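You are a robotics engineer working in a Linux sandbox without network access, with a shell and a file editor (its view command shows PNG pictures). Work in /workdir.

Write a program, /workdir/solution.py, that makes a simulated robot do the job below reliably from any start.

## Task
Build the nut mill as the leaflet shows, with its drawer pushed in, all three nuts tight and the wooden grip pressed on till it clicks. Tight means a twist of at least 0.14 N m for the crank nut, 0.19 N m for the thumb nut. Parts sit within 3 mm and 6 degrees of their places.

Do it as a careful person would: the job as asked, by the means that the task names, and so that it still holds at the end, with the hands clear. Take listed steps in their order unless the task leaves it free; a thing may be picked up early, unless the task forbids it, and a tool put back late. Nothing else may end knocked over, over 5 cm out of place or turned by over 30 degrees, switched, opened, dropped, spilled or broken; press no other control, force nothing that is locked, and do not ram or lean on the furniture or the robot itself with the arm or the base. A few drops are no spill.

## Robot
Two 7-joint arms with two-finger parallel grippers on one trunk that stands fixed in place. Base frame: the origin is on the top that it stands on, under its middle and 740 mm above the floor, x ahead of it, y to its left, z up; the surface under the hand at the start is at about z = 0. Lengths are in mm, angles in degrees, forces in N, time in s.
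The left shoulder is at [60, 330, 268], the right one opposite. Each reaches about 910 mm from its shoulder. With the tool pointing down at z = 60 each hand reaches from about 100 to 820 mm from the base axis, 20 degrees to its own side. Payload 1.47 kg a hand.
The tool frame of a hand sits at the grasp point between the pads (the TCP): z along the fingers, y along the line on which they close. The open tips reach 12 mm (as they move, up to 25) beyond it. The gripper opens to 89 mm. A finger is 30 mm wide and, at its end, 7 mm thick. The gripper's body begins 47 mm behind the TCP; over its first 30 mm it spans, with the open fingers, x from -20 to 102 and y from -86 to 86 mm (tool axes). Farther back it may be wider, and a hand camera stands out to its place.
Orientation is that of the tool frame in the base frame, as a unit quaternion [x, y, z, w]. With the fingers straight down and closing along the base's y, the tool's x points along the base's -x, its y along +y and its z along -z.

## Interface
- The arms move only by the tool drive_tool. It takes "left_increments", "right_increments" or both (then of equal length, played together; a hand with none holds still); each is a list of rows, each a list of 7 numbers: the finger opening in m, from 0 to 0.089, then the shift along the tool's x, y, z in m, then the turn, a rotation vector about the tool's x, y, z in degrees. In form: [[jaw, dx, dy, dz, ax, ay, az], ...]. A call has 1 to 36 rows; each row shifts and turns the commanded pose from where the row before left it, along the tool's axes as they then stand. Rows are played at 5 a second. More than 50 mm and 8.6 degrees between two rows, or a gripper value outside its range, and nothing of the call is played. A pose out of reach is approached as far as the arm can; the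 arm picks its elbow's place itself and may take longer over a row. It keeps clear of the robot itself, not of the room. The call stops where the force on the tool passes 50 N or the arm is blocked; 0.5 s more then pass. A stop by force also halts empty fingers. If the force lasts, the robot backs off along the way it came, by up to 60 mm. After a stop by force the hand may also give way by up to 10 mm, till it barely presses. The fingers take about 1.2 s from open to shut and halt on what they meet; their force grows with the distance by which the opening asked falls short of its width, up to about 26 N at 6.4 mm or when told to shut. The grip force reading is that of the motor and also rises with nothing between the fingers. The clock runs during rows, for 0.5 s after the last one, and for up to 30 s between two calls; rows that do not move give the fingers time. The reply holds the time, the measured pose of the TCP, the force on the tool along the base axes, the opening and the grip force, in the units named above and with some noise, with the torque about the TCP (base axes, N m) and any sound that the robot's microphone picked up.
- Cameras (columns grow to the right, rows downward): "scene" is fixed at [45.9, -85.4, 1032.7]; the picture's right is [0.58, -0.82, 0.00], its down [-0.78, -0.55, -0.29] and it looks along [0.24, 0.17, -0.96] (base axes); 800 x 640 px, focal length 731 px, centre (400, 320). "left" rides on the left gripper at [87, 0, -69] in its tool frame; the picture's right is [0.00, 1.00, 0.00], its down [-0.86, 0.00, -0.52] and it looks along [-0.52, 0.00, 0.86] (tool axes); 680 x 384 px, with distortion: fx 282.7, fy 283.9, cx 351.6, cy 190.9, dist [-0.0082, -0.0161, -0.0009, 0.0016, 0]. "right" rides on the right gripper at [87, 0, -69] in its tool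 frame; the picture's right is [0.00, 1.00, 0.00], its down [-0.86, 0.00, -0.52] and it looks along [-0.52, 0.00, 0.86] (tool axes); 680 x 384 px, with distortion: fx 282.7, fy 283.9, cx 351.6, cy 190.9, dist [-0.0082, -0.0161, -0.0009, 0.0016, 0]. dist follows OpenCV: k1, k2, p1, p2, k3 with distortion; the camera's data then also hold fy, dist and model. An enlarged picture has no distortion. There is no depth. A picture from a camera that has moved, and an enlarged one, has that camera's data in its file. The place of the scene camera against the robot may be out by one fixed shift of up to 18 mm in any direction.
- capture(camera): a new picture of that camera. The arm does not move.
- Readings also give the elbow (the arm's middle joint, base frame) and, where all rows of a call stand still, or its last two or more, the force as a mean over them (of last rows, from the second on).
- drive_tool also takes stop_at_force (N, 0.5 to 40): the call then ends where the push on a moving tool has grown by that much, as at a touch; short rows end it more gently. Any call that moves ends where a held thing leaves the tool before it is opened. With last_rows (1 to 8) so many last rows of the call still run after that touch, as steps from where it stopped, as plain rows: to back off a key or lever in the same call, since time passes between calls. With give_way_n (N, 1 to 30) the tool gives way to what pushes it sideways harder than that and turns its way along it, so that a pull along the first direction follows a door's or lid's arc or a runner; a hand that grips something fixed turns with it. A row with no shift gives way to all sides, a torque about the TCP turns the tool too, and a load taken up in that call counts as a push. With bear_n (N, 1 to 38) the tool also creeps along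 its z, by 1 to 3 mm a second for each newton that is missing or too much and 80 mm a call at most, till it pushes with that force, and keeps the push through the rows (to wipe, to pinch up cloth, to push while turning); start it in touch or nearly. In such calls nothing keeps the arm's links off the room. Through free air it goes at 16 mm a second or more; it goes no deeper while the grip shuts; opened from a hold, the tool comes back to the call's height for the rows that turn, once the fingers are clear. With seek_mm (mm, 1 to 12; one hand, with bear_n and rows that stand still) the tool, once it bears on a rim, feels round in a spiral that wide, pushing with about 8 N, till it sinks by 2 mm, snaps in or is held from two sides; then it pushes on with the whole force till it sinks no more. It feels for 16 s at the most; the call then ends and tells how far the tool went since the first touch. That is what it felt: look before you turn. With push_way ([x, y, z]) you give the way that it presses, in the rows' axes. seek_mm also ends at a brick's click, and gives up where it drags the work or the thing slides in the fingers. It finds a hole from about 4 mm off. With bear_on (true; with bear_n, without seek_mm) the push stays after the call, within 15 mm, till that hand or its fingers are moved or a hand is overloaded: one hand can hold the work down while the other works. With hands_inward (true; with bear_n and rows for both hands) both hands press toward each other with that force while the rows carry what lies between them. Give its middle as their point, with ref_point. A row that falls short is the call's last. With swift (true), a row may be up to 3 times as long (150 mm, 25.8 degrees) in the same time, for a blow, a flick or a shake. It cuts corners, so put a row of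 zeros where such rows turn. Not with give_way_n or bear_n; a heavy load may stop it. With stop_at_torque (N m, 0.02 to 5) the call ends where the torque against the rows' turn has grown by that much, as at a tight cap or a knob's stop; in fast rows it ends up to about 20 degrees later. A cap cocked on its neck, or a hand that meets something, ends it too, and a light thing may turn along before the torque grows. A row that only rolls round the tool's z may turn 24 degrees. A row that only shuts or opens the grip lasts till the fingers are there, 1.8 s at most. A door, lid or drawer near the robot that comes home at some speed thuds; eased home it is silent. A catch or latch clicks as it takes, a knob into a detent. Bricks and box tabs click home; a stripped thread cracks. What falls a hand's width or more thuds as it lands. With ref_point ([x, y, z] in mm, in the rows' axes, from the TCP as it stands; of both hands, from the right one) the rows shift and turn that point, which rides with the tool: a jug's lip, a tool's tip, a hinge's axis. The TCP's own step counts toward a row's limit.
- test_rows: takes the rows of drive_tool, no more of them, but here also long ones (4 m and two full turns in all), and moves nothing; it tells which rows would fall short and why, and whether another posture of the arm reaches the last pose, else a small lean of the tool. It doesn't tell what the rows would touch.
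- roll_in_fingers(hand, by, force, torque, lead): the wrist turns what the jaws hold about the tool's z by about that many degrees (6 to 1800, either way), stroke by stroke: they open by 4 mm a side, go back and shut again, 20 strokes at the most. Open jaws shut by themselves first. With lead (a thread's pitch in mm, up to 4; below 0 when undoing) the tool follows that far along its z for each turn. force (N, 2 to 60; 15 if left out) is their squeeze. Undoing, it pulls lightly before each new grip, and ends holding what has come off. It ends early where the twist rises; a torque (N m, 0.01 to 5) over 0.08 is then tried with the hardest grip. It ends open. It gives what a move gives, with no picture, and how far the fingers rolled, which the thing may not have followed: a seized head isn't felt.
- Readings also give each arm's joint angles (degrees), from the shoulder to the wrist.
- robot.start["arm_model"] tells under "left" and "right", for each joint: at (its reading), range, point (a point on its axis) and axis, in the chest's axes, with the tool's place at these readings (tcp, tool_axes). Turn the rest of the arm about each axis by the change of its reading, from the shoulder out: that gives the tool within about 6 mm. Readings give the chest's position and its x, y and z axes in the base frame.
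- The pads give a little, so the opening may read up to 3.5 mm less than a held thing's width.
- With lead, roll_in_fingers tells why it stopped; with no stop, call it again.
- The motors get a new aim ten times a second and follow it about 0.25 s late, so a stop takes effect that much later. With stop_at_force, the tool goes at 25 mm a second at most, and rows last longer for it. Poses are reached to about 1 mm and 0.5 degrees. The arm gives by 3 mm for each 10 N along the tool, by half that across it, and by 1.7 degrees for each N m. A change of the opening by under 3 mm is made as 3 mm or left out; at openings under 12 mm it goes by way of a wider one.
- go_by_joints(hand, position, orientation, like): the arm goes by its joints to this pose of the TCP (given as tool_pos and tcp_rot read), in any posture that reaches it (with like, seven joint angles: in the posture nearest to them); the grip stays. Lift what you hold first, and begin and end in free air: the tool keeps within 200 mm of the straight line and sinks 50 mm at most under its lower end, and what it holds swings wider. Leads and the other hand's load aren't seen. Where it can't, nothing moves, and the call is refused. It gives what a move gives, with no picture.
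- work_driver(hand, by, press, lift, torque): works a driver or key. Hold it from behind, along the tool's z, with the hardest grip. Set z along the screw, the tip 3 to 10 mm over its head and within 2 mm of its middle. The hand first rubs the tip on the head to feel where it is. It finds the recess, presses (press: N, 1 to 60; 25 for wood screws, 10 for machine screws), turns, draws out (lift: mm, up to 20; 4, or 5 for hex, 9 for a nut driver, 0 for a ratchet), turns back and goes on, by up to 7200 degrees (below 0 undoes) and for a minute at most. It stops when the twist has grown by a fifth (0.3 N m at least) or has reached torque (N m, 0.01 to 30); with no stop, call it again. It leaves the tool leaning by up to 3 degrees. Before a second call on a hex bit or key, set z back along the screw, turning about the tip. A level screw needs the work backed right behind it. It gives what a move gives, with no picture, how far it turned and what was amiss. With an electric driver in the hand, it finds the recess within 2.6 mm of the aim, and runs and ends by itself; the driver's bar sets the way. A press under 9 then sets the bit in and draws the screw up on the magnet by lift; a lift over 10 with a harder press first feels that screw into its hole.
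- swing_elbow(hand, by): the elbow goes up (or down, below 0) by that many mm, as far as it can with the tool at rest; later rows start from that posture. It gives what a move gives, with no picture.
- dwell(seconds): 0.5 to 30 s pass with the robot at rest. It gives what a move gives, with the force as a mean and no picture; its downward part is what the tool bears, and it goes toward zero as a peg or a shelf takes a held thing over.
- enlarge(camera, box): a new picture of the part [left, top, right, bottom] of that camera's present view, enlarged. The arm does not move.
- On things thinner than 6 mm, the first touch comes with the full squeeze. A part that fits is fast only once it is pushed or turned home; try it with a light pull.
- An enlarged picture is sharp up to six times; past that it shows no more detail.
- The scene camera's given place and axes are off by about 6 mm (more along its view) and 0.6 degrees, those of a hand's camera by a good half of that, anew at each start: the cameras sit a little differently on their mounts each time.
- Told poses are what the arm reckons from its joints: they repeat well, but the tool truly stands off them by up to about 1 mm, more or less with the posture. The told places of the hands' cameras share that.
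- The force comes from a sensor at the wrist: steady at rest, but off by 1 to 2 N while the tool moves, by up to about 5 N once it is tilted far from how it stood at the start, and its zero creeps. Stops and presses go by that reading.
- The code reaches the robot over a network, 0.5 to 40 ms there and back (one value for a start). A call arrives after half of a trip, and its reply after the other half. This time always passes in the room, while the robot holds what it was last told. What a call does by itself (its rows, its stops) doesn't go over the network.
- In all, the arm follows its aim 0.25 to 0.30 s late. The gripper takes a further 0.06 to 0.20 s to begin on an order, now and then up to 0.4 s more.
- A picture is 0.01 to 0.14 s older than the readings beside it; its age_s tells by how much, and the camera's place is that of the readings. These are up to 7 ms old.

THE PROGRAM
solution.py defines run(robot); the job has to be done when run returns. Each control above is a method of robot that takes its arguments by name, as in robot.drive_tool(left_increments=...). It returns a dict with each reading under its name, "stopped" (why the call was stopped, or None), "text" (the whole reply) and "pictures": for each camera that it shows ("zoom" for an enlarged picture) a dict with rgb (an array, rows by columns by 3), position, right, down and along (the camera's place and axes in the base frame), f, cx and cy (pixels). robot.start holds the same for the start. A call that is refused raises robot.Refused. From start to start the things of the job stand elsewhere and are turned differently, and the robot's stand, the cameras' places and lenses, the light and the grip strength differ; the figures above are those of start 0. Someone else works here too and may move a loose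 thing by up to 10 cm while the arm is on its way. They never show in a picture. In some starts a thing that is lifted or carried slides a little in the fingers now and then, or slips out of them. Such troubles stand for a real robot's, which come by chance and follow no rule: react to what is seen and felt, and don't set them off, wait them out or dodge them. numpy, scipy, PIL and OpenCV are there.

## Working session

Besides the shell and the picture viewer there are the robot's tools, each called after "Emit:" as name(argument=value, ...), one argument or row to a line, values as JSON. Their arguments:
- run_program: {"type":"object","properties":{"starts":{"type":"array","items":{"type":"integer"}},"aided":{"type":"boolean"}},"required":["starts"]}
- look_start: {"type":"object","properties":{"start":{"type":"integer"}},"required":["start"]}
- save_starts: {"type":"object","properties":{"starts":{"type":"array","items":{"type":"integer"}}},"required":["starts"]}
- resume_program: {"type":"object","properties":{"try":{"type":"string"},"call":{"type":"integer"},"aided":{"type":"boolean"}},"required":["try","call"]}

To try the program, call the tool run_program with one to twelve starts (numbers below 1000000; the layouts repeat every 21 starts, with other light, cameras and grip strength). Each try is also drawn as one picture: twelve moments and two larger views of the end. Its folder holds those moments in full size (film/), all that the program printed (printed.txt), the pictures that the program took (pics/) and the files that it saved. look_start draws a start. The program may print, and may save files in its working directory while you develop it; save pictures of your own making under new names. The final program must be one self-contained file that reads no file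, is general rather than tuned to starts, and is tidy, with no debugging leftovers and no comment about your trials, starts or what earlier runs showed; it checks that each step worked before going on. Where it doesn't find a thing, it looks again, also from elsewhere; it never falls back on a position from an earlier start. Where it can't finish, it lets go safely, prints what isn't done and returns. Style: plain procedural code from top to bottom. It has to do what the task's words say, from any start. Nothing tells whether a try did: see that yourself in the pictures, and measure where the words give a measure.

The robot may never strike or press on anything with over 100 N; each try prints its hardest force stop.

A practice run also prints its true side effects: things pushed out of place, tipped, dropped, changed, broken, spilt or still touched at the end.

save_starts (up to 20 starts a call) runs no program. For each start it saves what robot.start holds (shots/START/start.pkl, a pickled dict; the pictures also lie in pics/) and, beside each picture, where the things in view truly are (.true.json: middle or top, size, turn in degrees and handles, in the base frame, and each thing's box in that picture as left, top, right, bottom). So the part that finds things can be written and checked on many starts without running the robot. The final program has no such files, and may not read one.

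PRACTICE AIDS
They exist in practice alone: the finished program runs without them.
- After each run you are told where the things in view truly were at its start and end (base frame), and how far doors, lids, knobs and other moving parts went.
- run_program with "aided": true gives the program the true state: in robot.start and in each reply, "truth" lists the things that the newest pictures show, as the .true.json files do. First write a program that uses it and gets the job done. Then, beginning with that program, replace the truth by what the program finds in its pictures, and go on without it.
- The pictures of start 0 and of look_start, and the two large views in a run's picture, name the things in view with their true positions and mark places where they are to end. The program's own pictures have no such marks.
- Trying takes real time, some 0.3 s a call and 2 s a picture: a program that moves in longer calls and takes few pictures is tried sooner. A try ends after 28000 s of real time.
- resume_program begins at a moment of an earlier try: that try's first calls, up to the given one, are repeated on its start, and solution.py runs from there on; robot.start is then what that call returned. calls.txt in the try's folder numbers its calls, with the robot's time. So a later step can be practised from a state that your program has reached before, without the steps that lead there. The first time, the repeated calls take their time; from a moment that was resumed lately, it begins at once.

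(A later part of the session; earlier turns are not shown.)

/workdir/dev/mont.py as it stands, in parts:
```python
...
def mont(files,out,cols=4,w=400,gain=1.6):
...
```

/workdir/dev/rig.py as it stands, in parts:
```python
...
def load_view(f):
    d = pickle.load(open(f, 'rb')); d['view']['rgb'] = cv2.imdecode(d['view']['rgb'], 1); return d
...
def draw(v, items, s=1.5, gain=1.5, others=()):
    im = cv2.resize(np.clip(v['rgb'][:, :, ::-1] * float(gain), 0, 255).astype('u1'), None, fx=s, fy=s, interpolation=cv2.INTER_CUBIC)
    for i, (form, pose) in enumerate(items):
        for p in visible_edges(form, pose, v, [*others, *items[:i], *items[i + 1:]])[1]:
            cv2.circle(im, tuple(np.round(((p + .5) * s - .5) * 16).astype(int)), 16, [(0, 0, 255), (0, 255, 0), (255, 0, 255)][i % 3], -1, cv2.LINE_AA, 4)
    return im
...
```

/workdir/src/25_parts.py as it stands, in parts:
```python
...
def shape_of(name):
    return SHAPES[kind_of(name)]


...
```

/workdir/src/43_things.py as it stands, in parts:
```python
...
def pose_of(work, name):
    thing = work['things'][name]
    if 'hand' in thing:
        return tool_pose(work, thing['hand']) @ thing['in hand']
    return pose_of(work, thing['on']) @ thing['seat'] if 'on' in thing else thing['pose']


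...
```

```bash
cd /workdir; cat src/60_handling.py src/70_siting.py
```

```text
# ---------------------------------------------------------------------------------------------
# Taking and setting down
# ---------------------------------------------------------------------------------------------

# How an upright part is held: the spots, the height of the finger tips there, its width between
# the pads, and the headings of the tool in the part's axes.
ANY_WAY = tuple(range(0, 360, 15))
MIDDLE = ((0, 0),)
HOLDS = {
    'drawer': (((0, -17),), 14, 54, (90, 270)),
    'ring': (MIDDLE, 10.5, 48, ANY_WAY),
    'shaft': (MIDDLE, 72, 10, ANY_WAY),
    'hopper': (MIDDLE, 37, 84.5, ANY_WAY),
    'spacer': (MIDDLE, 46, 20, ANY_WAY),
    'bar': (MIDDLE, 1.5, 24, (0, 180)),
    'thumb nut': (MIDDLE, 4, 26, ANY_WAY),
    'bush': (MIDDLE, 2, 24, ANY_WAY),
    'collar': (MIDDLE, 3, 28, ANY_WAY),
    'crank': (((28, 0), (42, 0), (56, 0)), 2, 20, (0, 180)),
    'crank nut': (MIDDLE, 4, 22, ANY_WAY),
    'grip': (MIDDLE, 19, 26, ANY_WAY),
}
PITCHES = (0, 15, -15, 30, -30, 45, 60)
# The hopper is held aslant, so that the shaft passes beside the palm.
BUILD_PITCH = {'hopper': 35}


def gape_for(name):
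    return min(HOLDS[kind_of(name)][2] + 9, WIDEST)


def holding_pose(spot, width, heading, pitch):
    """The tool's pose with its lowest finger corner level with the spot and its pads above it."""
    axes, tip = tool_axes(heading, pitch), finger_reach(width)
    pad = axes @ (-8 * np.clip(pitch / 30, -1, 1), 0, tip - 6)
    corner = axes @ (-15.5 * np.sign(pitch), 0, tip)
    return pose_at(np.subtract(spot, (pad[0], pad[1], corner[2])), axes)


def upright_holds(name, pitch):
    """Tool poses, in the part's axes, that hold it as it stands."""
    spots, tips, width, headings = HOLDS[kind_of(name)]
    return [holding_pose((*spot, tips), width, heading, pitch) for spot in spots for heading in headings]


def holds_on(work, name, pitch):
    """Tool poses, in the part's axes, that hold it as it rests now."""
    pose, form, (_, tips, width, headings) = pose_of(work, name), shape_of(name), HOLDS[kind_of(name)]
    if tilt_of(pose) < 30:
        return upright_holds(name, pitch)
    floor = carry(pose, surface(form))[:, 2].min()
    if tilt_of(pose) > 150:
        spots, headings = [middle_of(form, pose)], np.add(headings, yaw_of(pose))
    else:
        spots = carry(pose, [(0, 0, min(tips + more, form['high'][2] - 3)) for more in (6, 12)])
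        headings = np.add((0, 180), bearing(pose[:3, 2])) if headings is ANY_WAY else ()
    return [inverse(pose) @ holding_pose((x, y, max(floor + 2.5, z - 9)), width, heading, pitch)
            for x, y, z in spots for heading in headings]


def approach(work, hand, name, pitches, suits):
    """Brings the open hand above the part, for the best hold that suits; gives that hold."""
    pose, cloud = pose_of(work, name), obstacles(work, [name])
    top = extent(shape_of(name), pose)[1][2]

    def height(hold):
        return top + 25 - extent(hand_shape(gape_for(name)), pose @ hold)[0][2]

    refusals = 0
    for pitch in pitches:
        holds = holds_on(work, name, pitch)
        for hold in ranked(holds, lambda hold: awkwardness(work, hand, pose @ hold, gape_for(name), cloud, height(hold))):
            if refusals < 8 and suits(hold):
                park(work, other_hand(hand))
                work['jaw'][hand] = gape_for(name)
                if travel(work, hand, shifted(pose @ hold, height(hold) * UP), [pose @ hold]):
                    return hold
                refusals += 1
    return None


def take(work, hand, name, pitches, suits):
    """Picks the part up in a hold that suits, if the hand can."""
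    for _ in range(3):
        hold, expected = approach(work, hand, name, pitches, suits), pose_of(work, name)
        if hold is None:
            return False
        if not measure(work, hand, name, 7, 0 if kind_of(name) in ROUND and tilt_of(expected) % 179 < 30 else 7.5):
            raise RuntimeError(f'the {name} is not where it was')
        goal = pose_of(work, name) @ hold
        if angle_between(goal[:3, 0], (expected @ hold)[:3, 0]) < 20 and \
                clearance(work, hand, goal, gape_for(name), obstacles(work, [name])) > 0:
            break
    else:
        return False
    settle(work, hand, shifted(goal, (tool_pose(work, hand)[2, 3] - goal[2, 3] - 18) * UP), 0.5)
    if push_to(work, hand, goal, 4) > 2:
        raise RuntimeError(f'something is in the way of the fingers at the {name}')
    settle(work, hand, goal, 0.4)
    work['things'][name] = {'hand': hand, 'in hand': inverse(hold), 'doubt': 0}
    set_jaw(work, hand, 0)
    show(work, hand, 'gripped ' + name)
    check_held(work, hand, name)
    rise(work, hand, 35)
    measure_held(work, hand, name)
    return True


def let_go(work, hand, name, pose):
    """Opens the fingers and lifts them clear of the part, which is to stay at that pose."""
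    work['things'][name] = {'pose': pose, 'doubt': 2}
    set_jaw(work, hand, gape_for(name))
    tips = extent(hand_shape(gape_for(name)), tool_pose(work, hand))[0][2]
    rise(work, hand, max(extent(shape_of(name), pose)[1][2] + 25 - tips, 25))


def gap_map(work, cloud):
    """The level distance from each cell of the table to the cloud or the table's bounds."""
    low, high = work['table']
    free = np.ones(((high - low) / CELL).astype(int) + 1, np.uint8)
    free[[0, -1]] = free[:, [0, -1]] = 0
    free[cell_of(work, free, cloud)] = 0
    return cv2.distanceTransform(free, cv2.DIST_L2, 5) * CELL


def cell_of(work, grid, points):
    index = ((points[..., :2] - work['table'][0]) / CELL + 0.5).astype(int).clip(0, np.subtract(grid.shape, 1))
    return index[..., 0], index[..., 1]


def free_places(work, hand, name):
    """Places where the part may be left for the builder, the best first."""
    cloud = np.vstack([obstacles(work, [name]), work['kept free']])
    cells, form = level_cells(*work['table']), shape_of(name)
    room, tall = (gap_map(work, some)[cell_of(work, cells[..., 0], cells)] for some in (cloud, cloud[cloud[:, 2] > 100]))
    room -= np.linalg.norm((form['high'] - form['low'])[:2]) / 2
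    reach = [np.linalg.norm(cells[..., :2] - work['shoulder'][arm][:2], axis=-1) for arm in (work['builder'], hand)]
    cost = (np.linalg.norm(cells - pose_of(work, name)[:3, 3], axis=-1) / 10 + 2 * (40 - room).clip(0) + (110 - tall).clip(0)
            + (260 - np.minimum(*reach)).clip(0) + (np.maximum(*reach) - 560).clip(0) / 2 + (190 - cells[..., 0]).clip(0))
    cost[room < 14] = np.inf
    places = []
    while len(places) < 8 and np.isfinite(cost.min()):
        places.append(cells[np.unravel_index(cost.argmin(), cost.shape)])
        cost[np.linalg.norm(cells - places[-1], axis=-1) < 50] = np.inf
    return places


def stances_for(name, hold):
    """The rotations in which a part can be set down from that hold, the nearest to upright first."""
    form, hand = shape_of(name), hand_shape(gape_for(name))
    turns = [np.eye(3)]
    if kind_of(name) in (*ROUND, 'shaft'):
        across = hold[:3, 1] * (1, 1, 0) / np.linalg.norm(hold[:2, 1])
        turns += [spin(across * side * LYING_TILT.get(kind_of(name), 90)) for side in (-1, 1)]
    return [axes for axes in turns if extent(hand, resting(form, axes) @ hold)[0][2] > 0.3]


def set_down(work, hand, name, suits=lambda hold: True):
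    """Leaves the held part on the table, where the builder can take it in a hold that suits."""
    form, cloud, opening = shape_of(name), obstacles(work), gape_for(name)
    hold = inverse(work['things'][name]['in hand'])
    wanted = [other for other in upright_holds(name, BUILD_PITCH.get(name, 0))[::-1] if suits(other)]

    def cost(pose):
        easy = tilt_of(pose) > 30 or any(awkwardness(work, work['builder'], pose @ other, opening, cloud) < 3 for other in wanted)
        return awkwardness(work, hand, pose @ hold, opening, cloud, 40) + (0 if easy else 5)

    for axes in stances_for(name, hold):
        for place in free_places(work, hand, name):
            for pose in ranked([resting(form, spin((0, 0, yaw)) @ axes, place) for yaw in range(0, 360, 30)], cost)[:2]:
                if travel(work, hand, shifted(pose @ hold, 30 * UP), [pose @ hold]):
                    measure_held(work, hand, name)
                    goal = pose @ inverse(work['things'][name]['in hand'])
                    go_straight(work, hand, shifted(goal, 20 * UP))
                    short = push_to(work, hand, shifted(goal, -3 * UP), 3) - 3
                    show(work, hand, 'set down %s short %.1f' % (name, short))
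                    if short < 3:
                        check_held(work, hand, name)
                        return let_go(work, hand, name, pose)
                    rise(work, hand, 40)
                    break
    raise RuntimeError(f'there is no place to set the {name} down')


def move_aside(work, name, suits=lambda hold: True, waiting=()):
    """Moves a part to a free place, with either hand, and first its neighbours if they are in the way."""
    fallen = tilt_of(pose_of(work, name)) > 30
    for _ in range(3):
        for upright in (True, False) if fallen else (True,):
            def settable(hold):
                return any(axes[2, 2] > 0.9 or not upright for axes in stances_for(name, hold))

            for hand in (work['builder'], other_hand(work['builder'])):
                if take(work, hand, name, PITCHES, settable):
                    return set_down(work, hand, name, suits)
        skin = carry(pose_of(work, name), surface(shape_of(name)))
        gaps = {other: distance_to(shape_of(other), carry(inverse(pose_of(work, other)), skin)).min()
                for other in loose_parts(work) if other not in (name, *waiting)}
        if min(gaps.values(), default=np.inf) > 50 or len(waiting) > 1:
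            break
        move_aside(work, min(gaps, key=gaps.get), waiting=(name, *waiting))
    raise RuntimeError(f'no hand can take the {name}')


def fetch(work, name, suits):
    """Gets the part into the builder's hand, in a hold that suits."""
    for _ in range(4):
        if name not in work['things']:
            raise RuntimeError(f'the {name} is not to be seen')
        if held_by(work, work['builder']) == name:
            return
        upright = tilt_of(pose_of(work, name)) < 30
        pitches = (BUILD_PITCH.get(name, 0),) if upright else (-30, -15, 0, 45) if name == 'grip' else ()
        if take(work, work['builder'], name, pitches, suits):
            return
        move_aside(work, name, suits)
    raise RuntimeError(f'the {name} cannot be taken as it has to be held')
# ---------------------------------------------------------------------------------------------
# Giving the mill room: it is dragged by its posts till every step can be done on it
# ---------------------------------------------------------------------------------------------

PLINTH = block(-80, 80, -65, 65, 0, 6)
RUNWAY = block(-47, 47, -178, -65, 0, 6)
DRAWER_WAY = (flat_pose(0, -114, 12.5), flat_pose(0, -66, 12.5))
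TRAIL = 120


def drag_outcome(side, vector):
    """How the mill moves, in its own axes, when a post is dragged: it trails like a cart."""
    post, back, poses = np.array([side * POST_X, 0.0, 0]), np.array([-side, 0.0, 0]), []
    for _ in range(10):
        trailing, post = post + TRAIL * back, post + vector / 10
        back = (trailing - post) / np.linalg.norm(trailing - post)
        poses.append(flat_pose(*(post + POST_X * back)[:2], 0, bearing(-side * back)))
    return poses[4::5]


DRAGS = [(side, vector, drag_outcome(side, vector)) for side in (-1, 1) for angle in (0, 45, -45, 100, -100)
         for vector in [spin((0, 0, angle)) @ (side * 45, 0, 0)]]


def border_of(area):
    return frame(area['low'][0], area['high'][0], area['low'][1], area['high'][1], 0)[::4, :3]


def pushing_poses(y):
    """Tool poses, in the mill's axes, with the edge of the shut fingers toward the drawer's knob."""
    return [holding_pose((0, y, 21), 0, heading, 0) for heading in (90, 270)]


def fork_poses(work, crank):
    """Poses in which the helper's fingers stand on both sides of the crank's pin."""
    pin, poses = carry(crank, (CRANK_THROW, 0, 0)), []
    out = bearing(pin - work['shoulder'][other_hand(work['builder'])])
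    for heading in sorted(yaw_of(crank) + 180 + np.arange(-45, 46, 15), key=lambda heading: abs(wrap(heading - out))):
        if abs(wrap(heading - out)) < 50:
            poses.append(pose_at((*pin[:2], 193), tool_axes(heading, 80)) @ pose_at((0, 0, -13)))
    return poses


def forkable(work, crank, cloud):
    helper = other_hand(work['builder'])
    return any(all(clearance(work, helper, pose @ pose_at((0, 0, back)), 26, cloud) > 5 for back in (0, -45))
               for pose in fork_poses(work, crank))


def drawer_hold_suits(work, mill, hold, cloud):
    return all(np.isfinite(awkwardness(work, work['builder'], mill @ pose @ hold, gape_for('drawer'), cloud, 50))
               for pose in DRAWER_WAY)


def hands_can_work(work, mill, cloud):
    """Whether the hands have the room and the reach for the drawer and the nuts with the mill at that pose."""
    hand = work['builder']
    nuts = [mill @ holding_pose((x, 0, 138), 26, heading, 0) for x in (-POST_X, POST_X) for heading in range(0, 360, 45)]
    return (any(drawer_hold_suits(work, mill, hold, cloud) for hold in upright_holds('drawer', 0))
            and any(np.isfinite(awkwardness(work, hand, mill @ pose, 0, cloud, 50)) for pose in pushing_poses(-140))
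            and all(clearance(work, hand, pose, 35, cloud) > 4 for pose in nuts)
            and any(forkable(work, mill @ turned((0, 0, yaw)), cloud) for yaw in range(0, 360, 45)))


def plan_drags(work):
    """The fewest drags that give the mill room, as a list of indices into DRAGS."""
    loose = loose_parts(work)
    cloud = obstacles(work, ['body', *loose])
    low, middle, high = (gap_map(work, cloud[cloud[:, 2] >= z]) for z in (0, 125, 210))
    centres = np.array([middle_of(shape_of(name), pose_of(work, name)) for name in loose])
    sizes = np.array([np.linalg.norm((shape_of(name)['high'] - shape_of(name)['low'])[:2]) / 2.4 for name in loose])
    posts = np.array([(-POST_X, 0, 0), (POST_X, 0, 0)])

    def spots(mills, points):
        return np.einsum('nij,kj->nki', mills[:, :3, :3], points) + mills[:, None, :3, 3]

    def gap(grid, mills, points):
        return grid[cell_of(work, grid, spots(mills, points))].min(1)

    def reach(mills, hand, points):
        return np.linalg.norm((spots(mills, points) - work['shoulder'][hand])[..., :2], axis=-1)

    def swept(mills, area):
        local = np.einsum('nji,nkj->nki', mills[:, :2, :2], centres[:, :2] - mills[:, None, :2, 3])
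        beyond = np.maximum(area['low'][:2] - local, local - area['high'][:2])
        return np.linalg.norm(beyond.clip(0), axis=-1) < sizes + 15

    def roomy(mills, spare):
        near = reach(mills, work['builder'], posts)
        return ((gap(low, mills, border_of(RUNWAY)) > 4 + spare) & (gap(high, mills, posts) > 116 + spare)
                & (near.min(1) > 255 + spare) & (near.max(1) < 610 - spare)
                & (reach(mills, other_hand(work['builder']), posts).mean(1) < 940 - spare))

    mills, plans, cleared = pose_of(work, 'body')[None], [[]], np.zeros((1, len(loose)), bool)
    best, least, seen = None, np.inf, set()
    while len(mills) and len(plans[0]) < min(least, 12):
        costs = len(plans[0]) + 1.5 * (cleared | swept(mills, RUNWAY)).sum(1) * bool(plans[0])
        costs[~roomy(mills, 14 if plans[0] else 0)] = np.inf
        for i in np.argsort(costs)[:12]:
            if costs[i] < least and hands_can_work(work, mills[i], cloud):
                best, least = plans[i], costs[i]
        onward, room = [], np.minimum(gap(low, mills, border_of(PLINTH)) - 1, 16)
        for number, (side, _, (half, whole)) in enumerate(DRAGS):
            post, ends = posts[[(side + 1) // 2]], mills @ whole
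            able = (gap(low, mills @ half, border_of(PLINTH)) >= room) & (gap(low, ends, border_of(PLINTH)) >= room)
            for at in (mills, ends):
                able &= (gap(middle, at, post) > 55) & (np.abs(reach(at, work['builder'], post)[:, 0] - 440) < 240)
            more = cleared | swept(mills @ half, PLINTH) | swept(ends, PLINTH)
            onward += [(more[i].sum(), ends[i], plans[i] + [number], more[i]) for i in np.flatnonzero(able)]
        fresh = []
        for _, mill, plan, more in sorted(onward, key=lambda option: option[0]):
            key = (round(mill[0, 3] / 18), round(mill[1, 3] / 18), round(yaw_of(mill) / 12))
            if key not in seen:
                seen.add(key)
                fresh.append((mill, plan, more))
        mills, plans, cleared = np.array([f[0] for f in fresh]), [f[1] for f in fresh], np.array([f[2] for f in fresh])
    if best is None:
        raise RuntimeError('there is no place to work on the mill')
    return best


def drag(work, side, vector, outcome):
    hand, mill = work['builder'], pose_of(work, 'body')
    cloud, others, way = obstacles(work), obstacles(work, ['body']), mill[:3, :3] @ vector
    holds = [holding_pose((side * POST_X, 0, 80), 8, bearing(vector) + heading, 0) for heading in ANY_WAY]

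    def cost(hold):
        return (awkwardness(work, hand, mill @ hold, 22, cloud, 80) + awkwardness(work, hand, shifted(mill @ hold, way), 22, others, 80)
                + 3 * abs(hold[:3, 0] @ vector) / np.linalg.norm(vector))

    work['jaw'][hand] = 22
    for hold in ranked(holds, cost)[:5]:
        if travel(work, hand, shifted(mill @ hold, 85 * UP), [mill @ hold, shifted(mill @ hold, way)]):
            break
    else:
        raise RuntimeError('the post cannot be reached')
    if not measure(work, hand, 'body', 6, 5):
        raise RuntimeError('the mill is not where it was')
    mill = pose_of(work, 'body')
    settle(work, hand, shifted(mill @ hold, 70 * UP), 0.5)
    if push_to(work, hand, mill @ hold, 6) > 3:
        raise RuntimeError('something is in the way of the fingers at the post')
    set_jaw(work, hand, 0)
    short = push_to(work, hand, shifted(mill @ hold, way), 24)
    show(work, hand, 'dragged %.1f' % short)
    set_jaw(work, hand, 22)
    rise(work, hand, 100)
    note_pose(work, 'body', mill @ outcome, 5)
    if not measure(work, hand, 'body', 18, 15) or short > 15:
        raise RuntimeError('the mill did not follow')


def in_the_way(work, area, margin):
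    """The loose parts within the margin of some points of the table."""
    gaps = gap_map(work, area)
    return [name for name in loose_parts(work)
            if gaps[cell_of(work, gaps, carry(pose_of(work, name), surface(shape_of(name))))].min() < margin]


def site_mill(work):
    """Drags the mill to where it has room, and clears the drawer's way into it."""
    for _ in range(40):
        plan, mills = plan_drags(work), [pose_of(work, 'body')]
        for number in plan:
            mills += [mills[-1] @ pose for pose in DRAGS[number][2]]
        area = np.vstack([carry(mill, surface(shape([PLINTH]))) for mill in mills[1:]] + [carry(mills[-1], surface(shape([RUNWAY])))])
        work['kept free'] = np.c_[area, np.zeros(len(area))]
        blockers = [name for name in in_the_way(work, area, 14 if plan else 6) if plan or name != 'drawer']
        log('   plan', plan, 'to', P(mills[-1]), 'blockers', blockers)
        if blockers:
            move_aside(work, blockers[0])
        elif plan:
            side, vector, (_, outcome) = DRAGS[plan[0]]
            park(work, other_hand(work['builder']))
            drag(work, side, vector, outcome)
        else:
            return
    raise RuntimeError('the mill does not get to where it has room')
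```

```bash
cd /workdir; cat src/80_steps.py; cat dev/rig.py dev/sv.py dev/t3.py dev/vw.py dev/lg.sh dev/mont.py
```

```text
# ---------------------------------------------------------------------------------------------
# The steps of the leaflet
# ---------------------------------------------------------------------------------------------

# For each part that goes on from above: where its foot ends in the mill's axes, the height of
# what it has to pass over, and what it is aimed at.
SEATS = {
    'ring': ((0, 0, 63.9), 70, 'body'),
    'shaft': ((0, 0, 57), 88, 'body'),
    'hopper': ((0, 0, 70), 181, 'ring'),
    'spacer 1': ((-POST_X, 0, 64), 146, 'post'),
    'spacer 2': ((POST_X, 0, 64), 146, 'post'),
    'bar': ((0, 0, 124), 181, 'body'),
    'thumb nut 1': ((-POST_X, 0, 134), 146, 'post'),
    'thumb nut 2': ((POST_X, 0, 134), 146, 'post'),
    'bush': ((0, 0, 134), 181, 'tip'),
    'collar': ((0, 0, 144), 181, 'tip'),
    'crank': ((0, 0, 159.5), 181, 'tip'),
    'crank nut': ((0, 0, 170), 181, 'tip'),
    'grip': ((CRANK_THROW, 0, 169), 192, 'crank'),
}
# How far above its seat the hand lets a part go: spacers slide the last of the way, beside the
# hopper's rim, and nuts are screwed down.
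LET_GO_ABOVE = {'spacer': 13, 'thumb nut': 10, 'crank nut': 7, 'grip': 1}
DRAWER_SEAT = flat_pose(0, -19.5, 10)
# The thread's pitch and the twist that a nut is tightened with.
THREADS = {'thumb nut': (1.25, 0.3), 'crank nut': (1.0, 0.23)}
CRANK_YAW = -45


def note_built(work, name, pose):
    work['things'][name] = {'on': 'body', 'seat': inverse(pose_of(work, 'body')) @ pose, 'doubt': 0}


def expect(work, hand, name, reach=5, swing=0):
    if not measure(work, hand, name, reach, swing):
        raise RuntimeError(f'the {name} is not where it was')


def insert_drawer(work):
    """Sets the drawer into the slot, as far as the fingers can go with it."""
    hand = work['builder']
    site_mill(work)
    mill, cloud = pose_of(work, 'body'), obstacles(work, ['drawer'])
    fetch(work, 'drawer', lambda hold: drawer_hold_suits(work, mill, hold, cloud))
    hold = inverse(work['things']['drawer']['in hand'])
    if not travel(work, hand, shifted(mill @ DRAWER_WAY[0] @ hold, 75 * UP), [mill @ pose @ hold for pose in DRAWER_WAY]):
        raise RuntimeError('there is no way to carry the drawer')
    expect(work, hand, 'body', 5, 2.5)
    measure_held(work, hand, 'drawer')
    before, inside = (pose_of(work, 'body') @ pose @ inverse(work['things']['drawer']['in hand']) for pose in DRAWER_WAY)
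    if push_to(work, hand, before, 4) > 2:
        raise RuntimeError('something lies before the slot')
    for aside in (0, 1.2, -1.2, 2.4, -2.4):
        shift = pose_of(work, 'body')[:3, 0] * aside
        settle(work, hand, shifted(before, shift))
        short = push_to(work, hand, shifted(inside, shift), 6)
        show(work, hand, 'drawer short %.1f' % short)
        if short < 8:
            check_held(work, hand, 'drawer')
            pose = pose_of(work, 'drawer')
            let_go(work, hand, 'drawer', pose)
            return note_built(work, 'drawer', shifted(pose, (10 - pose[2, 3]) * UP))
        go_straight(work, hand, shifted(before, shift), 8)
    raise RuntimeError('the drawer does not enter the slot')


def push_drawer(work):
    hand = work['builder']
    for force in (5, 8):
        mill, cloud = pose_of(work, 'body'), obstacles(work)
        work['jaw'][hand] = 0
        starts = ranked(pushing_poses(-142), lambda pose: awkwardness(work, hand, mill @ pose, 0, cloud, 50))
        start = next((pose for pose in starts if travel(work, hand, shifted(mill @ pose, 45 * UP), [mill @ pose])), None)
        if start is None or push_to(work, hand, mill @ start, 4) > 3:
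            raise RuntimeError('the fingers do not get before the drawer')
        push_to(work, hand, mill @ shifted(start, (0, 56, 0)), force)
        show(work, hand, 'pushed ' + P(inverse(mill) @ tool_pose(work, hand)))
        go_straight(work, hand, mill @ shifted(start, (0, 30, 0)), 8)
        work['things']['drawer']['seat'] = DRAWER_SEAT
        rise(work, hand, 100)
        set_jaw(work, hand, 60)
        expect(work, hand, 'body', 5, 2.5)
        expect(work, hand, 'drawer', 8)
        log('   drawer at', P(work['things']['drawer']['seat']))
        if abs(work['things']['drawer']['seat'][1, 3] - DRAWER_SEAT[1, 3]) < 2:
            work['kept free'] = np.zeros((0, 4))
            return
    raise RuntimeError('the drawer does not go all the way in')


def seats_for(work, name):
    """The poses in which the part may sit, as far as is known now."""
    place, _, guide = SEATS[name]
    base = pose_of(work, {'ring': 'ring', 'tip': 'shaft', 'crank': 'crank'}.get(guide, 'body'))
    base = flat_pose(*base[:2, 3], 0, yaw_of(base))
    yaws = {'bar': (0, 180), 'crank': (0, 90, 180, 270)}.get(name, ANY_WAY)
    seats = [base @ flat_pose(*place, yaw) for yaw in yaws]
    cloud = obstacles(work, PARTS)
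    return [seat for seat in seats if name != 'crank' or forkable(work, seat, cloud)]


def guide_of(work, name):
    """The shape and the pose of what the part is aimed at, and the things that may hide it."""
    place, _, guide = SEATS[name]
    owner = {'tip': 'shaft', 'post': 'body'}.get(guide, guide)
    if guide == 'body':
        return form_of(work, 'body'), pose_of(work, 'body'), neighbours(work, 'body')
    others = [(shape_of(other), pose_of(work, other)) for other in (*riders(work, 'body'), name) if other != owner]
    return SHAPES[guide], pose_of(work, owner) @ flat_pose(place[0] * (guide == 'post'), 0), others


def peek_poses(work, hand, name, over):
    """Poses near the given one from which the hand's camera sees the guide past the held part, the best first."""
    form, pose, others = guide_of(work, name)
    fingers, in_hand = shape(finger_blocks(opening_of(work, hand))), work['things'][name]['in hand']
    others, cloud = [thing for thing in others if thing[0] is not shape_of(name)], obstacles(work)

    def cost(tool):
        view = dict(camera_of(work, hand, tool), screens=[(fingers, tool), (shape_of(name), tool @ in_hand)])
        shown = len(visible_edges(form, pose, view, others)[0]) + 1
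        free = clearance(work, hand, tool, opening_of(work, hand), cloud, load_of(work, hand)) > 5
        return np.linalg.norm(tool[:3, 3] - over[:3, 3]) / 130 - np.log(shown) if free else np.inf

    return ranked([shifted(over, up * UP + aside * over[:3, 1]) for up in (12, 25, 45) for aside in (0, 30, -30)], cost)


def aim(work, hand, name):
    """Measures where the part has to go; gives how far that is from where it was expected."""
    guide = SEATS[name][2]
    owner = {'tip': 'shaft', 'post': 'body'}.get(guide, guide)
    form, rough, others = guide_of(work, name)
    if guide in ('body', 'crank'):
        expect(work, hand, guide, 4, 2.5 if guide == 'body' else 10)
    else:
        views = [look(work, hand, corners(form, rough, 9))]
        swing = 20 if name == 'crank' else 0
        pose, match = find_near(form, rough, views, 4, swing, others, LEVEL_PLAY * (1, 1, 1, 1, 1, swing / 10))
        log('   aim', guide, P(pose), 'moved', (pose - rough)[:3, 3], '%.1f' % wrap(yaw_of(pose) - yaw_of(rough)), '%.2f' % match)
        if match < 0.2:
            raise RuntimeError(f'the {owner} is not where it was')
        note_pose(work, owner, pose @ inverse(rough) @ pose_of(work, owner))


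def carry_over(work, hand, name, height):
    """Brings the held part above its seat and measures both; gives the seat."""
    hold, cloud = inverse(work['things'][name]['in hand']), obstacles(work)
    low, high = LET_GO_ABOVE.get(kind_of(name), 0) * UP, height * UP
    for seat in ranked(seats_for(work, name), lambda seat: awkwardness(work, hand, shifted(seat @ hold, low), gape_for(name), cloud, height))[:6]:
        over = shifted(seat @ hold, high)
        if any(travel(work, hand, pose, [over, shifted(seat @ hold, low)]) for pose in peek_poses(work, hand, name, over)[:1]):
            measure_held(work, hand, name)
            aim(work, hand, name)
            return min(seats_for(work, name), key=lambda other: abs(wrap(yaw_of(other) - yaw_of(seat))))
    raise RuntimeError(f'there is no way to carry the {name}')


def put_on(work, name):
    """Fetches a part and lowers it onto its seat, still holding it; gives the seat."""
    hand, ((_, _, z), top, _) = work['builder'], SEATS[name]
    low, height = LET_GO_ABOVE.get(kind_of(name), 0), top + 4 - z
    cloud, seats = obstacles(work, [name]), seats_for(work, name)

    def suits(hold):
        return any(np.isfinite(awkwardness(work, hand, shifted(seat @ hold, low * UP), gape_for(name), cloud, height)) for seat in seats)

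    fetch(work, name, suits)
    seat = carry_over(work, hand, name, height)
    nudges = [(0, 0, 0), (1, 0, 12), (-1, 0, -12), (0, 1, 24), (0, -1, -24), (0, 0, 36), (0, 0, -36), (0, 0, 45)]
    for x, y, yaw in nudges:
        goal = seat @ flat_pose(0.9 * x, 0.9 * y, low, yaw * (name == 'crank')) @ inverse(work['things'][name]['in hand'])
        settle(work, hand, shifted(goal, (height - low) * UP))
        short = push_to(work, hand, shifted(goal, -2 * UP * (kind_of(name) != 'spacer')), 4 if 'nut' in name else 7) - 2
        show(work, hand, 'down %s short %.1f' % (name, short))
        check_held(work, hand, name)
        if short < 2:
            return seat @ turned((0, 0, yaw * (name == 'crank')))
        look(work, hand, corners(shape_of(name), pose_of(work, name), 15))
        rise(work, hand, 3)
        height = tool_pose(work, hand)[2, 3] - goal[2, 3] + low
        measure_held(work, hand, name)
    raise RuntimeError(f'the {name} does not go down onto its seat')


def check_seated(work, hand, name):
    """Makes sure by sight that the part is down on its seat."""
    form, rough, others = shape_of(name), pose_of(work, name), neighbours(work, name)
    views = [look(work, hand, corners(form, rough, 12))]
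    pose = sweep(form, [rough], views, np.outer(np.arange(-3, 14, 0.5), UP), 0.7, others)[0]
    pose, match = fit(form, pose, views, np.array([0.3, 0.3, 1, 0, 0, 0]) + (name == 'crank') * np.array([0, 0, 0, 4, 4, 4]), others=others)
    log('   seated', name, (pose - rough)[:3, 3], 'tilt %.1f' % tilt_of(pose), '%.2f' % match)
    return pose if match > 0.15 else None


def fit_part(work, name):
    hand = work['builder']
    if not built(work, name):
        seat = put_on(work, name)
        let_go(work, hand, name, seat)
        note_built(work, name, seat)
    check_seated(work, hand, name)


def hold_crank(work):
    """Sets the helper's fingers on both sides of the crank's pin, so that the shaft cannot turn."""
    helper, cloud = other_hand(work['builder']), obstacles(work)
    work['jaw'][helper] = 26
    for pose in fork_poses(work, pose_of(work, 'crank')):
        if clearance(work, helper, pose, 26, cloud) > 0 and travel(work, helper, pose @ pose_at((0, 0, -45)), [pose]):
            short = push_to(work, helper, pose, 4)
            show(work, helper, 'fork short %.1f' % short)
            if short < 6:
                return
            go_straight(work, helper, pose @ pose_at((0, 0, -45)))
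    raise RuntimeError('the crank cannot be held')


def release_crank(work):
    helper = other_hand(work['builder'])
    go_straight(work, helper, tool_pose(work, helper) @ pose_at((0, 0, -50)))
    park(work, helper)


def screw_down(work, name):
    """Turns the nut under the builder's fingers till it is tight."""
    hand, (pitch, torque) = work['builder'], THREADS[kind_of(name)]
    for _ in range(6):
        reply = call(work, 'roll_in_fingers', hand=hand, by=720, lead=pitch, torque=torque)
        work['jaw'][hand] = min(WIDEST, opening_of(work, hand))
        show(work, hand, 'rolled')
        pose = check_seated(work, hand, name)
        if pose is None:
            del work['things'][name]
            raise RuntimeError(f'the {name} has come off')
        if 'rose to the torque' in reply['text']:
            if pose[2, 3] < SEATS[name][0][2] + 2:
                return
            raise RuntimeError(f'the {name} is stuck on its way down')
    raise RuntimeError(f'the {name} does not get tight')


def fit_nut(work, name):
    hand = work['builder']
    if not built(work, name):
        seat = put_on(work, name)
        note_built(work, name, seat)
    else:
        seat, cloud = pose_of(work, name), obstacles(work, [name])
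        work['jaw'][hand] = gape_for(name)
        poses = ranked([seat @ hold for hold in upright_holds(name, 0)], lambda pose: awkwardness(work, hand, pose, gape_for(name), cloud, 45))
        if not any(travel(work, hand, shifted(pose, 45 * UP), [pose]) for pose in poses[:3]):
            raise RuntimeError(f'there is no way to the {name}')
        push_to(work, hand, shifted(tool_pose(work, hand), -41 * UP), 4)
    if name == 'crank nut':
        hold_crank(work)
    try:
        screw_down(work, name)
    finally:
        set_jaw(work, hand, gape_for(name))
        rise(work, hand, 45)
        if name == 'crank nut':
            release_crank(work)
    if name == 'crank nut':
        expect(work, hand, 'crank', 2, 20)


def over_grip(work, hand, opening, z):
    """Brings the finger tips above the grip; gives the pose that has them at height z."""
    work['jaw'][hand] = opening
    cloud, spot = obstacles(work, ['grip']), (*pose_of(work, 'grip')[:2, 3], z)
    poses = [holding_pose(spot, opening, heading, 0) for heading in ANY_WAY]
    for pose in ranked(poses, lambda pose: awkwardness(work, hand, pose, opening, cloud, 40))[:4]:
        if travel(work, hand, shifted(pose, (228 - z) * UP), [pose]):
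            return pose
    raise RuntimeError('there is no way to the grip')


def press_grip(work):
    """Presses on the grip's head till it clicks."""
    hand = work['builder']
    for force in (22, 35):
        work['heard'] = ''
        pose = over_grip(work, hand, 0, 194)
        short = push_to(work, hand, pose, force)
        show(work, hand, 'pressed %.1f' % short)
        rise(work, hand, 30)
        if 'snap' in work['heard']:
            return
    raise RuntimeError('the grip does not click')


def turn_crank(work):
    """Turns the crank by its grip to where the leaflet shows it."""
    hand, mill, crank = work['builder'], pose_of(work, 'body'), pose_of(work, 'crank')
    turn = wrap(yaw_of(mill) + CRANK_YAW - yaw_of(crank))
    spots = [carry(flat_pose(*crank[:2, 3], 0, yaw_of(crank) + angle), (CRANK_THROW, 0, 188))
             for angle in np.linspace(0, turn, int(abs(turn) / 5) + 2)]
    cloud = obstacles(work, ['grip', 'crank'])
    arcs = [[holding_pose(spot, 26, heading, 0) for spot in spots] for heading in ANY_WAY]
    work['jaw'][hand] = gape_for('grip')
    for arc in ranked(arcs, lambda arc: max(awkwardness(work, hand, pose, gape_for('grip'), cloud) for pose in arc[::3] + arc[-1:]))[:4]:
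        if travel(work, hand, shifted(arc[0], 45 * UP), arc):
            if push_to(work, hand, arc[0], 4) > 3:
                raise RuntimeError('something is in the way of the fingers at the grip')
            set_jaw(work, hand, 0)
            stopped = drive(work, hand, arc[1:] + arc[-1:], stop_at_force=12)
            show(work, hand, 'turned %.0f %s' % (turn, stopped))
            set_jaw(work, hand, gape_for('grip'))
            rise(work, hand, 45)
            for name in ('shaft', 'crank', 'grip'):
                note_pose(work, name, crank @ turned((0, 0, turn)) @ inverse(crank) @ pose_of(work, name))
            return
    raise RuntimeError('there is no way to turn the crank')


STEPS = [('setting the drawer in', insert_drawer), ('pushing the drawer home', push_drawer)]
STEPS += [(f'fitting the {name}', partial(fit_nut if 'nut' in name else fit_part, name=name)) for name in SEATS]
STEPS += [('pressing the grip on', press_grip), ('turning the crank to its place', turn_crank)]


def make_safe(work):
    """Lifts the hands clear, and leaves what they hold on the table."""
    for hand in HANDS:
        height = 245 - tool_pose(work, hand)[2, 3] + 100 * bool(held_by(work, hand))
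        if height > 0:
            push_to(work, hand, shifted(tool_pose(work, hand), height * UP), 15)
    for hand in HANDS:
        name = held_by(work, hand)
        if name:
            measure_held(work, hand, name)
            set_down(work, hand, name)


def attempt(work, step, *arguments):
    """Does a step and tells whether it worked."""
    try:
        step(work, *arguments)
        return True
    except (RuntimeError, work['robot'].Refused) as mishap:
        print(f'At {work["readings"]["time"]:.0f} s: {mishap}.')
        log('MISHAP', mishap)
        return False


def run(robot):
    work, done = begin(robot), 0
    for _ in range(8):
        if attempt(work, survey):
            while done < len(STEPS) and log('STEP', STEPS[done][0], work['calls']) is None and attempt(work, STEPS[done][1]):
                done += 1
                checkpoint(work, 'step%d' % done)
        attempt(work, make_safe)
        if done == len(STEPS):
            break
    for hand in HANDS:
        attempt(work, park, hand)
    print('Not done: ' + ', '.join(what for what, _ in STEPS[done:]) if done < len(STEPS) else 'The nut mill is built.')
"""Dev rig: loads src/*.py into one namespace, logs calls, keeps views, checkpoints."""
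import os
for _v in ('OMP_NUM_THREADS','OPENBLAS_NUM_THREADS'): os.environ[_v]='1'
import glob, pickle, time, sys, traceback
for _f in sorted(glob.glob('/workdir/src/[0-9]*.py')): exec(compile(open(_f).read(), _f, 'exec'))
cv2.setNumThreads(1)
np.set_printoptions(precision=1, suppress=True, linewidth=200)
LOG = None
def log(*a):
    global LOG
    if LOG is None: LOG = open('log.txt', 'a', buffering=1)
    print(*a, file=LOG)
_call, _look, _look_wide, _attempt = call, look, look_wide, attempt
def call(work, control, **k):
    r = _call(work, control, **k); work['calls'] = work.get('calls', 0) + 1
    if r.get('truth'): work.setdefault('truth', {}).update({(o['name'], round(o['centre'][0]/20), round(o['centre'][1]/20)): o for o in r['truth']})
    if control == 'test_rows' and 'every row' not in r['text']: log('   test_rows:', r['text'][:200].replace('\n', ' '))
    for l in r['text'].split('\n'):
        if control not in ('test_rows', 'enlarge', 'capture') and not l.startswith(('left_', 'right_', 'chest', 'time', 'stops so far', 'left joints', 'right joints')) and l.strip() and 'changed by as much' not in l: log('   #%d %s:' % (work['calls'], control), l[:230])
    return r
def keep(work, v, tag=''):
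    v['id'] = work['calls']; os.makedirs('views', exist_ok=True)
    jpg = cv2.imencode('.jpg', v['rgb'], [cv2.IMWRITE_JPEG_QUALITY, 96, cv2.IMWRITE_JPEG_SAMPLING_FACTOR, cv2.IMWRITE_JPEG_SAMPLING_FACTOR_444])[1]
    pickle.dump(dict(view=dict(v, rgb=jpg), things=work['things'], lens=work['lens'], readings={k: x for k, x in work['readings'].items() if k.endswith(('pos', 'rot', 'opening'))}), open('views/%04d%s.pkl' % (work['calls'], tag), 'wb'))
    return v
def load_view(f):
    d = pickle.load(open(f, 'rb')); d['view']['rgb'] = cv2.imdecode(d['view']['rgb'], 1); return d
def look(work, hand, points): return keep(work, _look(work, hand, points))
def look_wide(work, hand): return keep(work, _look_wide(work, hand), 'w')
def attempt(work, step, *a):
    try: return _attempt(work, step, *a)
    except BaseException:
        log(traceback.format_exc()); checkpoint(work, 'crash'); raise
def show(work, hand, tag=''):
    r = work['readings']; p = tool_pose(work, hand)
    log('#%d' % work.get('calls', 0), tag, 't%.0f' % r['time'], p[:3, 3], 'h%.0f' % bearing(p[:3, 0]), 'F', r[hand + '_wrist_force'], 'op', r[hand + '_opening'], 'cpu%.0f' % time.process_time())
def P(p): return '%s y%.1f t%.1f' % (p[:3, 3], bearing(p[:3, 0]), angle_between(p[:3, 2], (0, 0, 1)))
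def checkpoint(work, tag):
    os.makedirs('state', exist_ok=True)
    d = {k: v for k, v in work.items() if k != 'robot'}; d['readings'] = {k: v for k, v in work['readings'].items() if k != 'pictures'}
    pics = {h: dict(p, rgb=p['rgb'].shape) for h, p in work['robot'].start['pictures'].items()}
    pickle.dump((d, pics), open('state/%s.pkl' % tag, 'wb'))
    log('CHECKPOINT', tag, 'call', work.get('calls', 0))
class _R:
    class Refused(Exception): pass
def restore(robot, run, tag):
    work, pics = pickle.load(open('/workdir/runs/%s/state/%s.pkl' % (run, tag), 'rb'))
    pics = {h: dict(p, rgb=np.zeros(p['rgb'], 'u1')) for h, p in pics.items()}
    if robot is None:
        robot = _R(); robot.start = work['readings']; robot.test_rows = lambda **k: {'text': 'every row is in reach'}
    robot.start['pictures'] = pics
    return dict(work, robot=robot, readings=robot.start)
def draw(v, items, s=1.5, gain=1.5, others=()):
    im = cv2.resize(np.clip(v['rgb'][:, :, ::-1] * float(gain), 0, 255).astype('u1'), None, fx=s, fy=s, interpolation=cv2.INTER_CUBIC)
    for i, (form, pose) in enumerate(items):
        for p in visible_edges(form, pose, v, [*others, *items[:i], *items[i + 1:]])[1]:
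            cv2.circle(im, tuple(np.round(((p + .5) * s - .5) * 16).astype(int)), 16, [(0, 0, 255), (0, 255, 0), (255, 0, 255)][i % 3], -1, cv2.LINE_AA, 4)
    return im
KINDS = {'mill body': 'body', 'meal drawer': 'drawer', 'burr ring': 'ring', 'cone shaft': 'shaft', 'brass hopper': 'hopper', 'bridge bar': 'bar', 'nylon bush': 'bush', 'knurled collar': 'collar', 'crank arm': 'crank', 'long spacer': 'spacer', 'wooden grip': 'grip', 'crank nut': 'crank nut', 'thumb nut': 'thumb nut', 'parts board': 'board'}
exec(open('/workdir/dev/rig.py').read())
import json
sys.path.insert(0,'/workdir/dev'); from mont import mont
def survey_data(s):
    d=pickle.load(open(f'/workdir/runs/027_start{s}/survey.pkl','rb')); T=list(d['truth'])
    for c in ('scene','left','right'): T+=json.load(open(f'/workdir/shots/{s}/pics/000_{c}.true.json'))['things']
    U={}
    for o in T: U.setdefault((o['name'],round(o['centre'][0]/10),round(o['centre'][1]/10)),o)
    d['truth']=[]
    for o in U.values():
        if not any(q['name']==o['name'] and np.linalg.norm(np.subtract(q['centre'],o['centre']))<15 for q in d['truth']): d['truth'].append(o)
    return d
def true_pose(o):
    k=KINDS[o['name']]; p=flat_pose(*o['centre'][:2],max(0,o['foot_top_z'][0]),o['yaw'])
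    return p@flat_pose(-37.5,0) if k=='crank' else p
class R: pass
def survey_work(s):
    d=survey_data(s); r=R(); r.start=d['start']; work=begin(r); views=[]
    for v in d['views'][:10]:
        v['light']=work['light'][v['hand']]; v['screens']=[(shape(finger_blocks(89)),v['tool'])]
        w=joined(v,v['tiles']); w['tiles']=None; views.append(w)
    d['views']=None
    return d,work,views
# offline: survey from saved views -> plan
exec(open('/workdir/dev/sv.py').read())
for s in map(int,sys.argv[1:]):
    log=lambda *a: None
    t0=time.time(); d,work,views=survey_work(s); T=work['things']; work['calls']=0
    tour=lambda w: views; fly_round=lambda w,h: []
    def find_front(w,h):
        y=[o for o in d['truth'] if o['name']=='mill body'][0]['yaw']
        if abs(wrap(y-yaw_of(pose_of(w,'body'))))>90: note_pose(w,'body',pose_of(w,'body')@turned((0,0,180)))
    survey(work); os.makedirs('/workdir/data/off%d'%s,exist_ok=True); os.chdir('/workdir/data/off%d'%s); checkpoint(work,'survey')
    t1=time.time()
    try: plan=plan_drags(work)
    except RuntimeError as e: plan=[]; print(e)
    m=pose_of(work,'body')
    for n in plan: m=m@DRAGS[n][2][1]
    print(s,'%.0f %.0f'%(t1-t0,time.time()-t1),[n for n in PARTS if n not in T],P(pose_of(work,'body')),plan,P(m))
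"""vw.py run cols width id[:names]... : montage of saved views with overlays"""
exec(open('/workdir/dev/rig.py').read())
sys.path.insert(0,'/workdir/dev'); from mont import mont
def load(run,i):
    fs=sorted(glob.glob(glob.glob('/workdir/runs/%03d_*'%int(run))[0]+'/views/*.pkl')); f=[f for f in fs if int(f[-8:-4])>=int(i)][0]
    return pickle.load(open(f,'rb'))
def tp(d,n):
    t=d['things'][n]; return SHAPES[t['kind']],(d['view']['tool']@t['in hand'] if t.get('hand')==d['view']['hand'] else t['pose'])
if __name__=='__main__':
    ims=[]
    for a in sys.argv[4:]:
        i,*names=a.split(':'); d=load(sys.argv[1],i)
        im=draw(d['view'],[tp(d,n.replace('_',' ')) for n in names]); cv2.putText(im,str(d['view']['id']),(5,25),0,.9,(0,255,255),2); ims.append(im)
    mont(ims,'/workdir/dev/m.png',int(sys.argv[2]),int(sys.argv[3]),1)
#!/bin/bash
# compact log of newest (or given) run
d=${1:-$(ls -d /workdir/runs/* | tail -1)}
sed -e 's/ J \[[^]]*\]//' -e 's/None \[\]//' $d/log.txt | cut -c1-${2:-230}
import cv2,numpy as np,sys
def mont(files,out,cols=4,w=400,gain=1.6):
    ims=[]
    for a in files:
        im=cv2.imread(a) if isinstance(a,str) else a
        im=np.clip(im*float(gain),0,255).astype('u1')
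        im=cv2.resize(im,(w,int(im.shape[0]*w/im.shape[1])),interpolation=cv2.INTER_AREA)
        if isinstance(a,str): cv2.putText(im,a.split('/')[-1][:-4],(4,14),0,0.45,(0,255,255),1)
        ims.append(im)
    h=max(i.shape[0] for i in ims)
    ims=[np.pad(i,((0,h-i.shape[0]),(0,0),(0,0))) for i in ims]
    while len(ims)%cols: ims.append(ims[0]*0)
    cv2.imwrite(out,np.vstack([np.hstack(ims[i:i+cols]) for i in range(0,len(ims),cols)]))
if __name__=='__main__':
    mont(sys.argv[5:],sys.argv[1],int(sys.argv[2]),int(sys.argv[3]),float(sys.argv[4]))
```

```bash
cd /workdir; cat > solution.py <<'E'
exec(open('/workdir/dev/rig.py').read())
E
cat > dev/vw.py <<'E'
"""vw.py run cols width id[:names]... : montage of saved views with overlays (run = 029 or 029_start1)"""
exec(open('/workdir/dev/rig.py').read())
sys.path.insert(0,'/workdir/dev'); from mont import mont
def load(run,i):
    fs=sorted(glob.glob(glob.glob('/workdir/runs/%s*'%run)[0]+'/views/*.pkl')); f=[f for f in fs if int(os.path.basename(f)[:4])>=int(i)][0]
    d=load_view(f); d['work']=dict(things=d['things'],readings=d['readings']); return d
if __name__=='__main__':
    ims=[]
    for a in sys.argv[4:]:
        i,*names=a.split(':'); d=load(sys.argv[1],i); w=d['work']
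        names=list(w['things']) if names==['all'] else [n.replace('_',' ') for n in names]
        im=draw(d['view'],[(shape_of(n),pose_of(w,n)) for n in names if n in w['things'] and len(shape_of(n)['edges'])]); cv2.putText(im,str(d['view']['id']),(5,25),0,.9,(0,255,255),2); ims.append(im)
    mont(ims,'/workdir/dev/m.png',int(sys.argv[2]),int(sys.argv[3]),1)
E
time python dev/t3.py 1 8; df -h /workdir | tail -1; du -sh runs
```

```text
1 25 0 [] [399.4  69.1   0. ] y-89.8 t0.0 [] [399.4  69.1   0. ] y-89.8 t0.0
8 25 0 [] [346.9  58.8   0. ] y-20.0 t0.0 [] [346.9  58.8   0. ] y-20.0 t0.0
/dev/vda        252G  2.8G   79G   4% /
1.3G	runs
real	0m50.673s
user	0m49.827s
sys	0m0.828s
```

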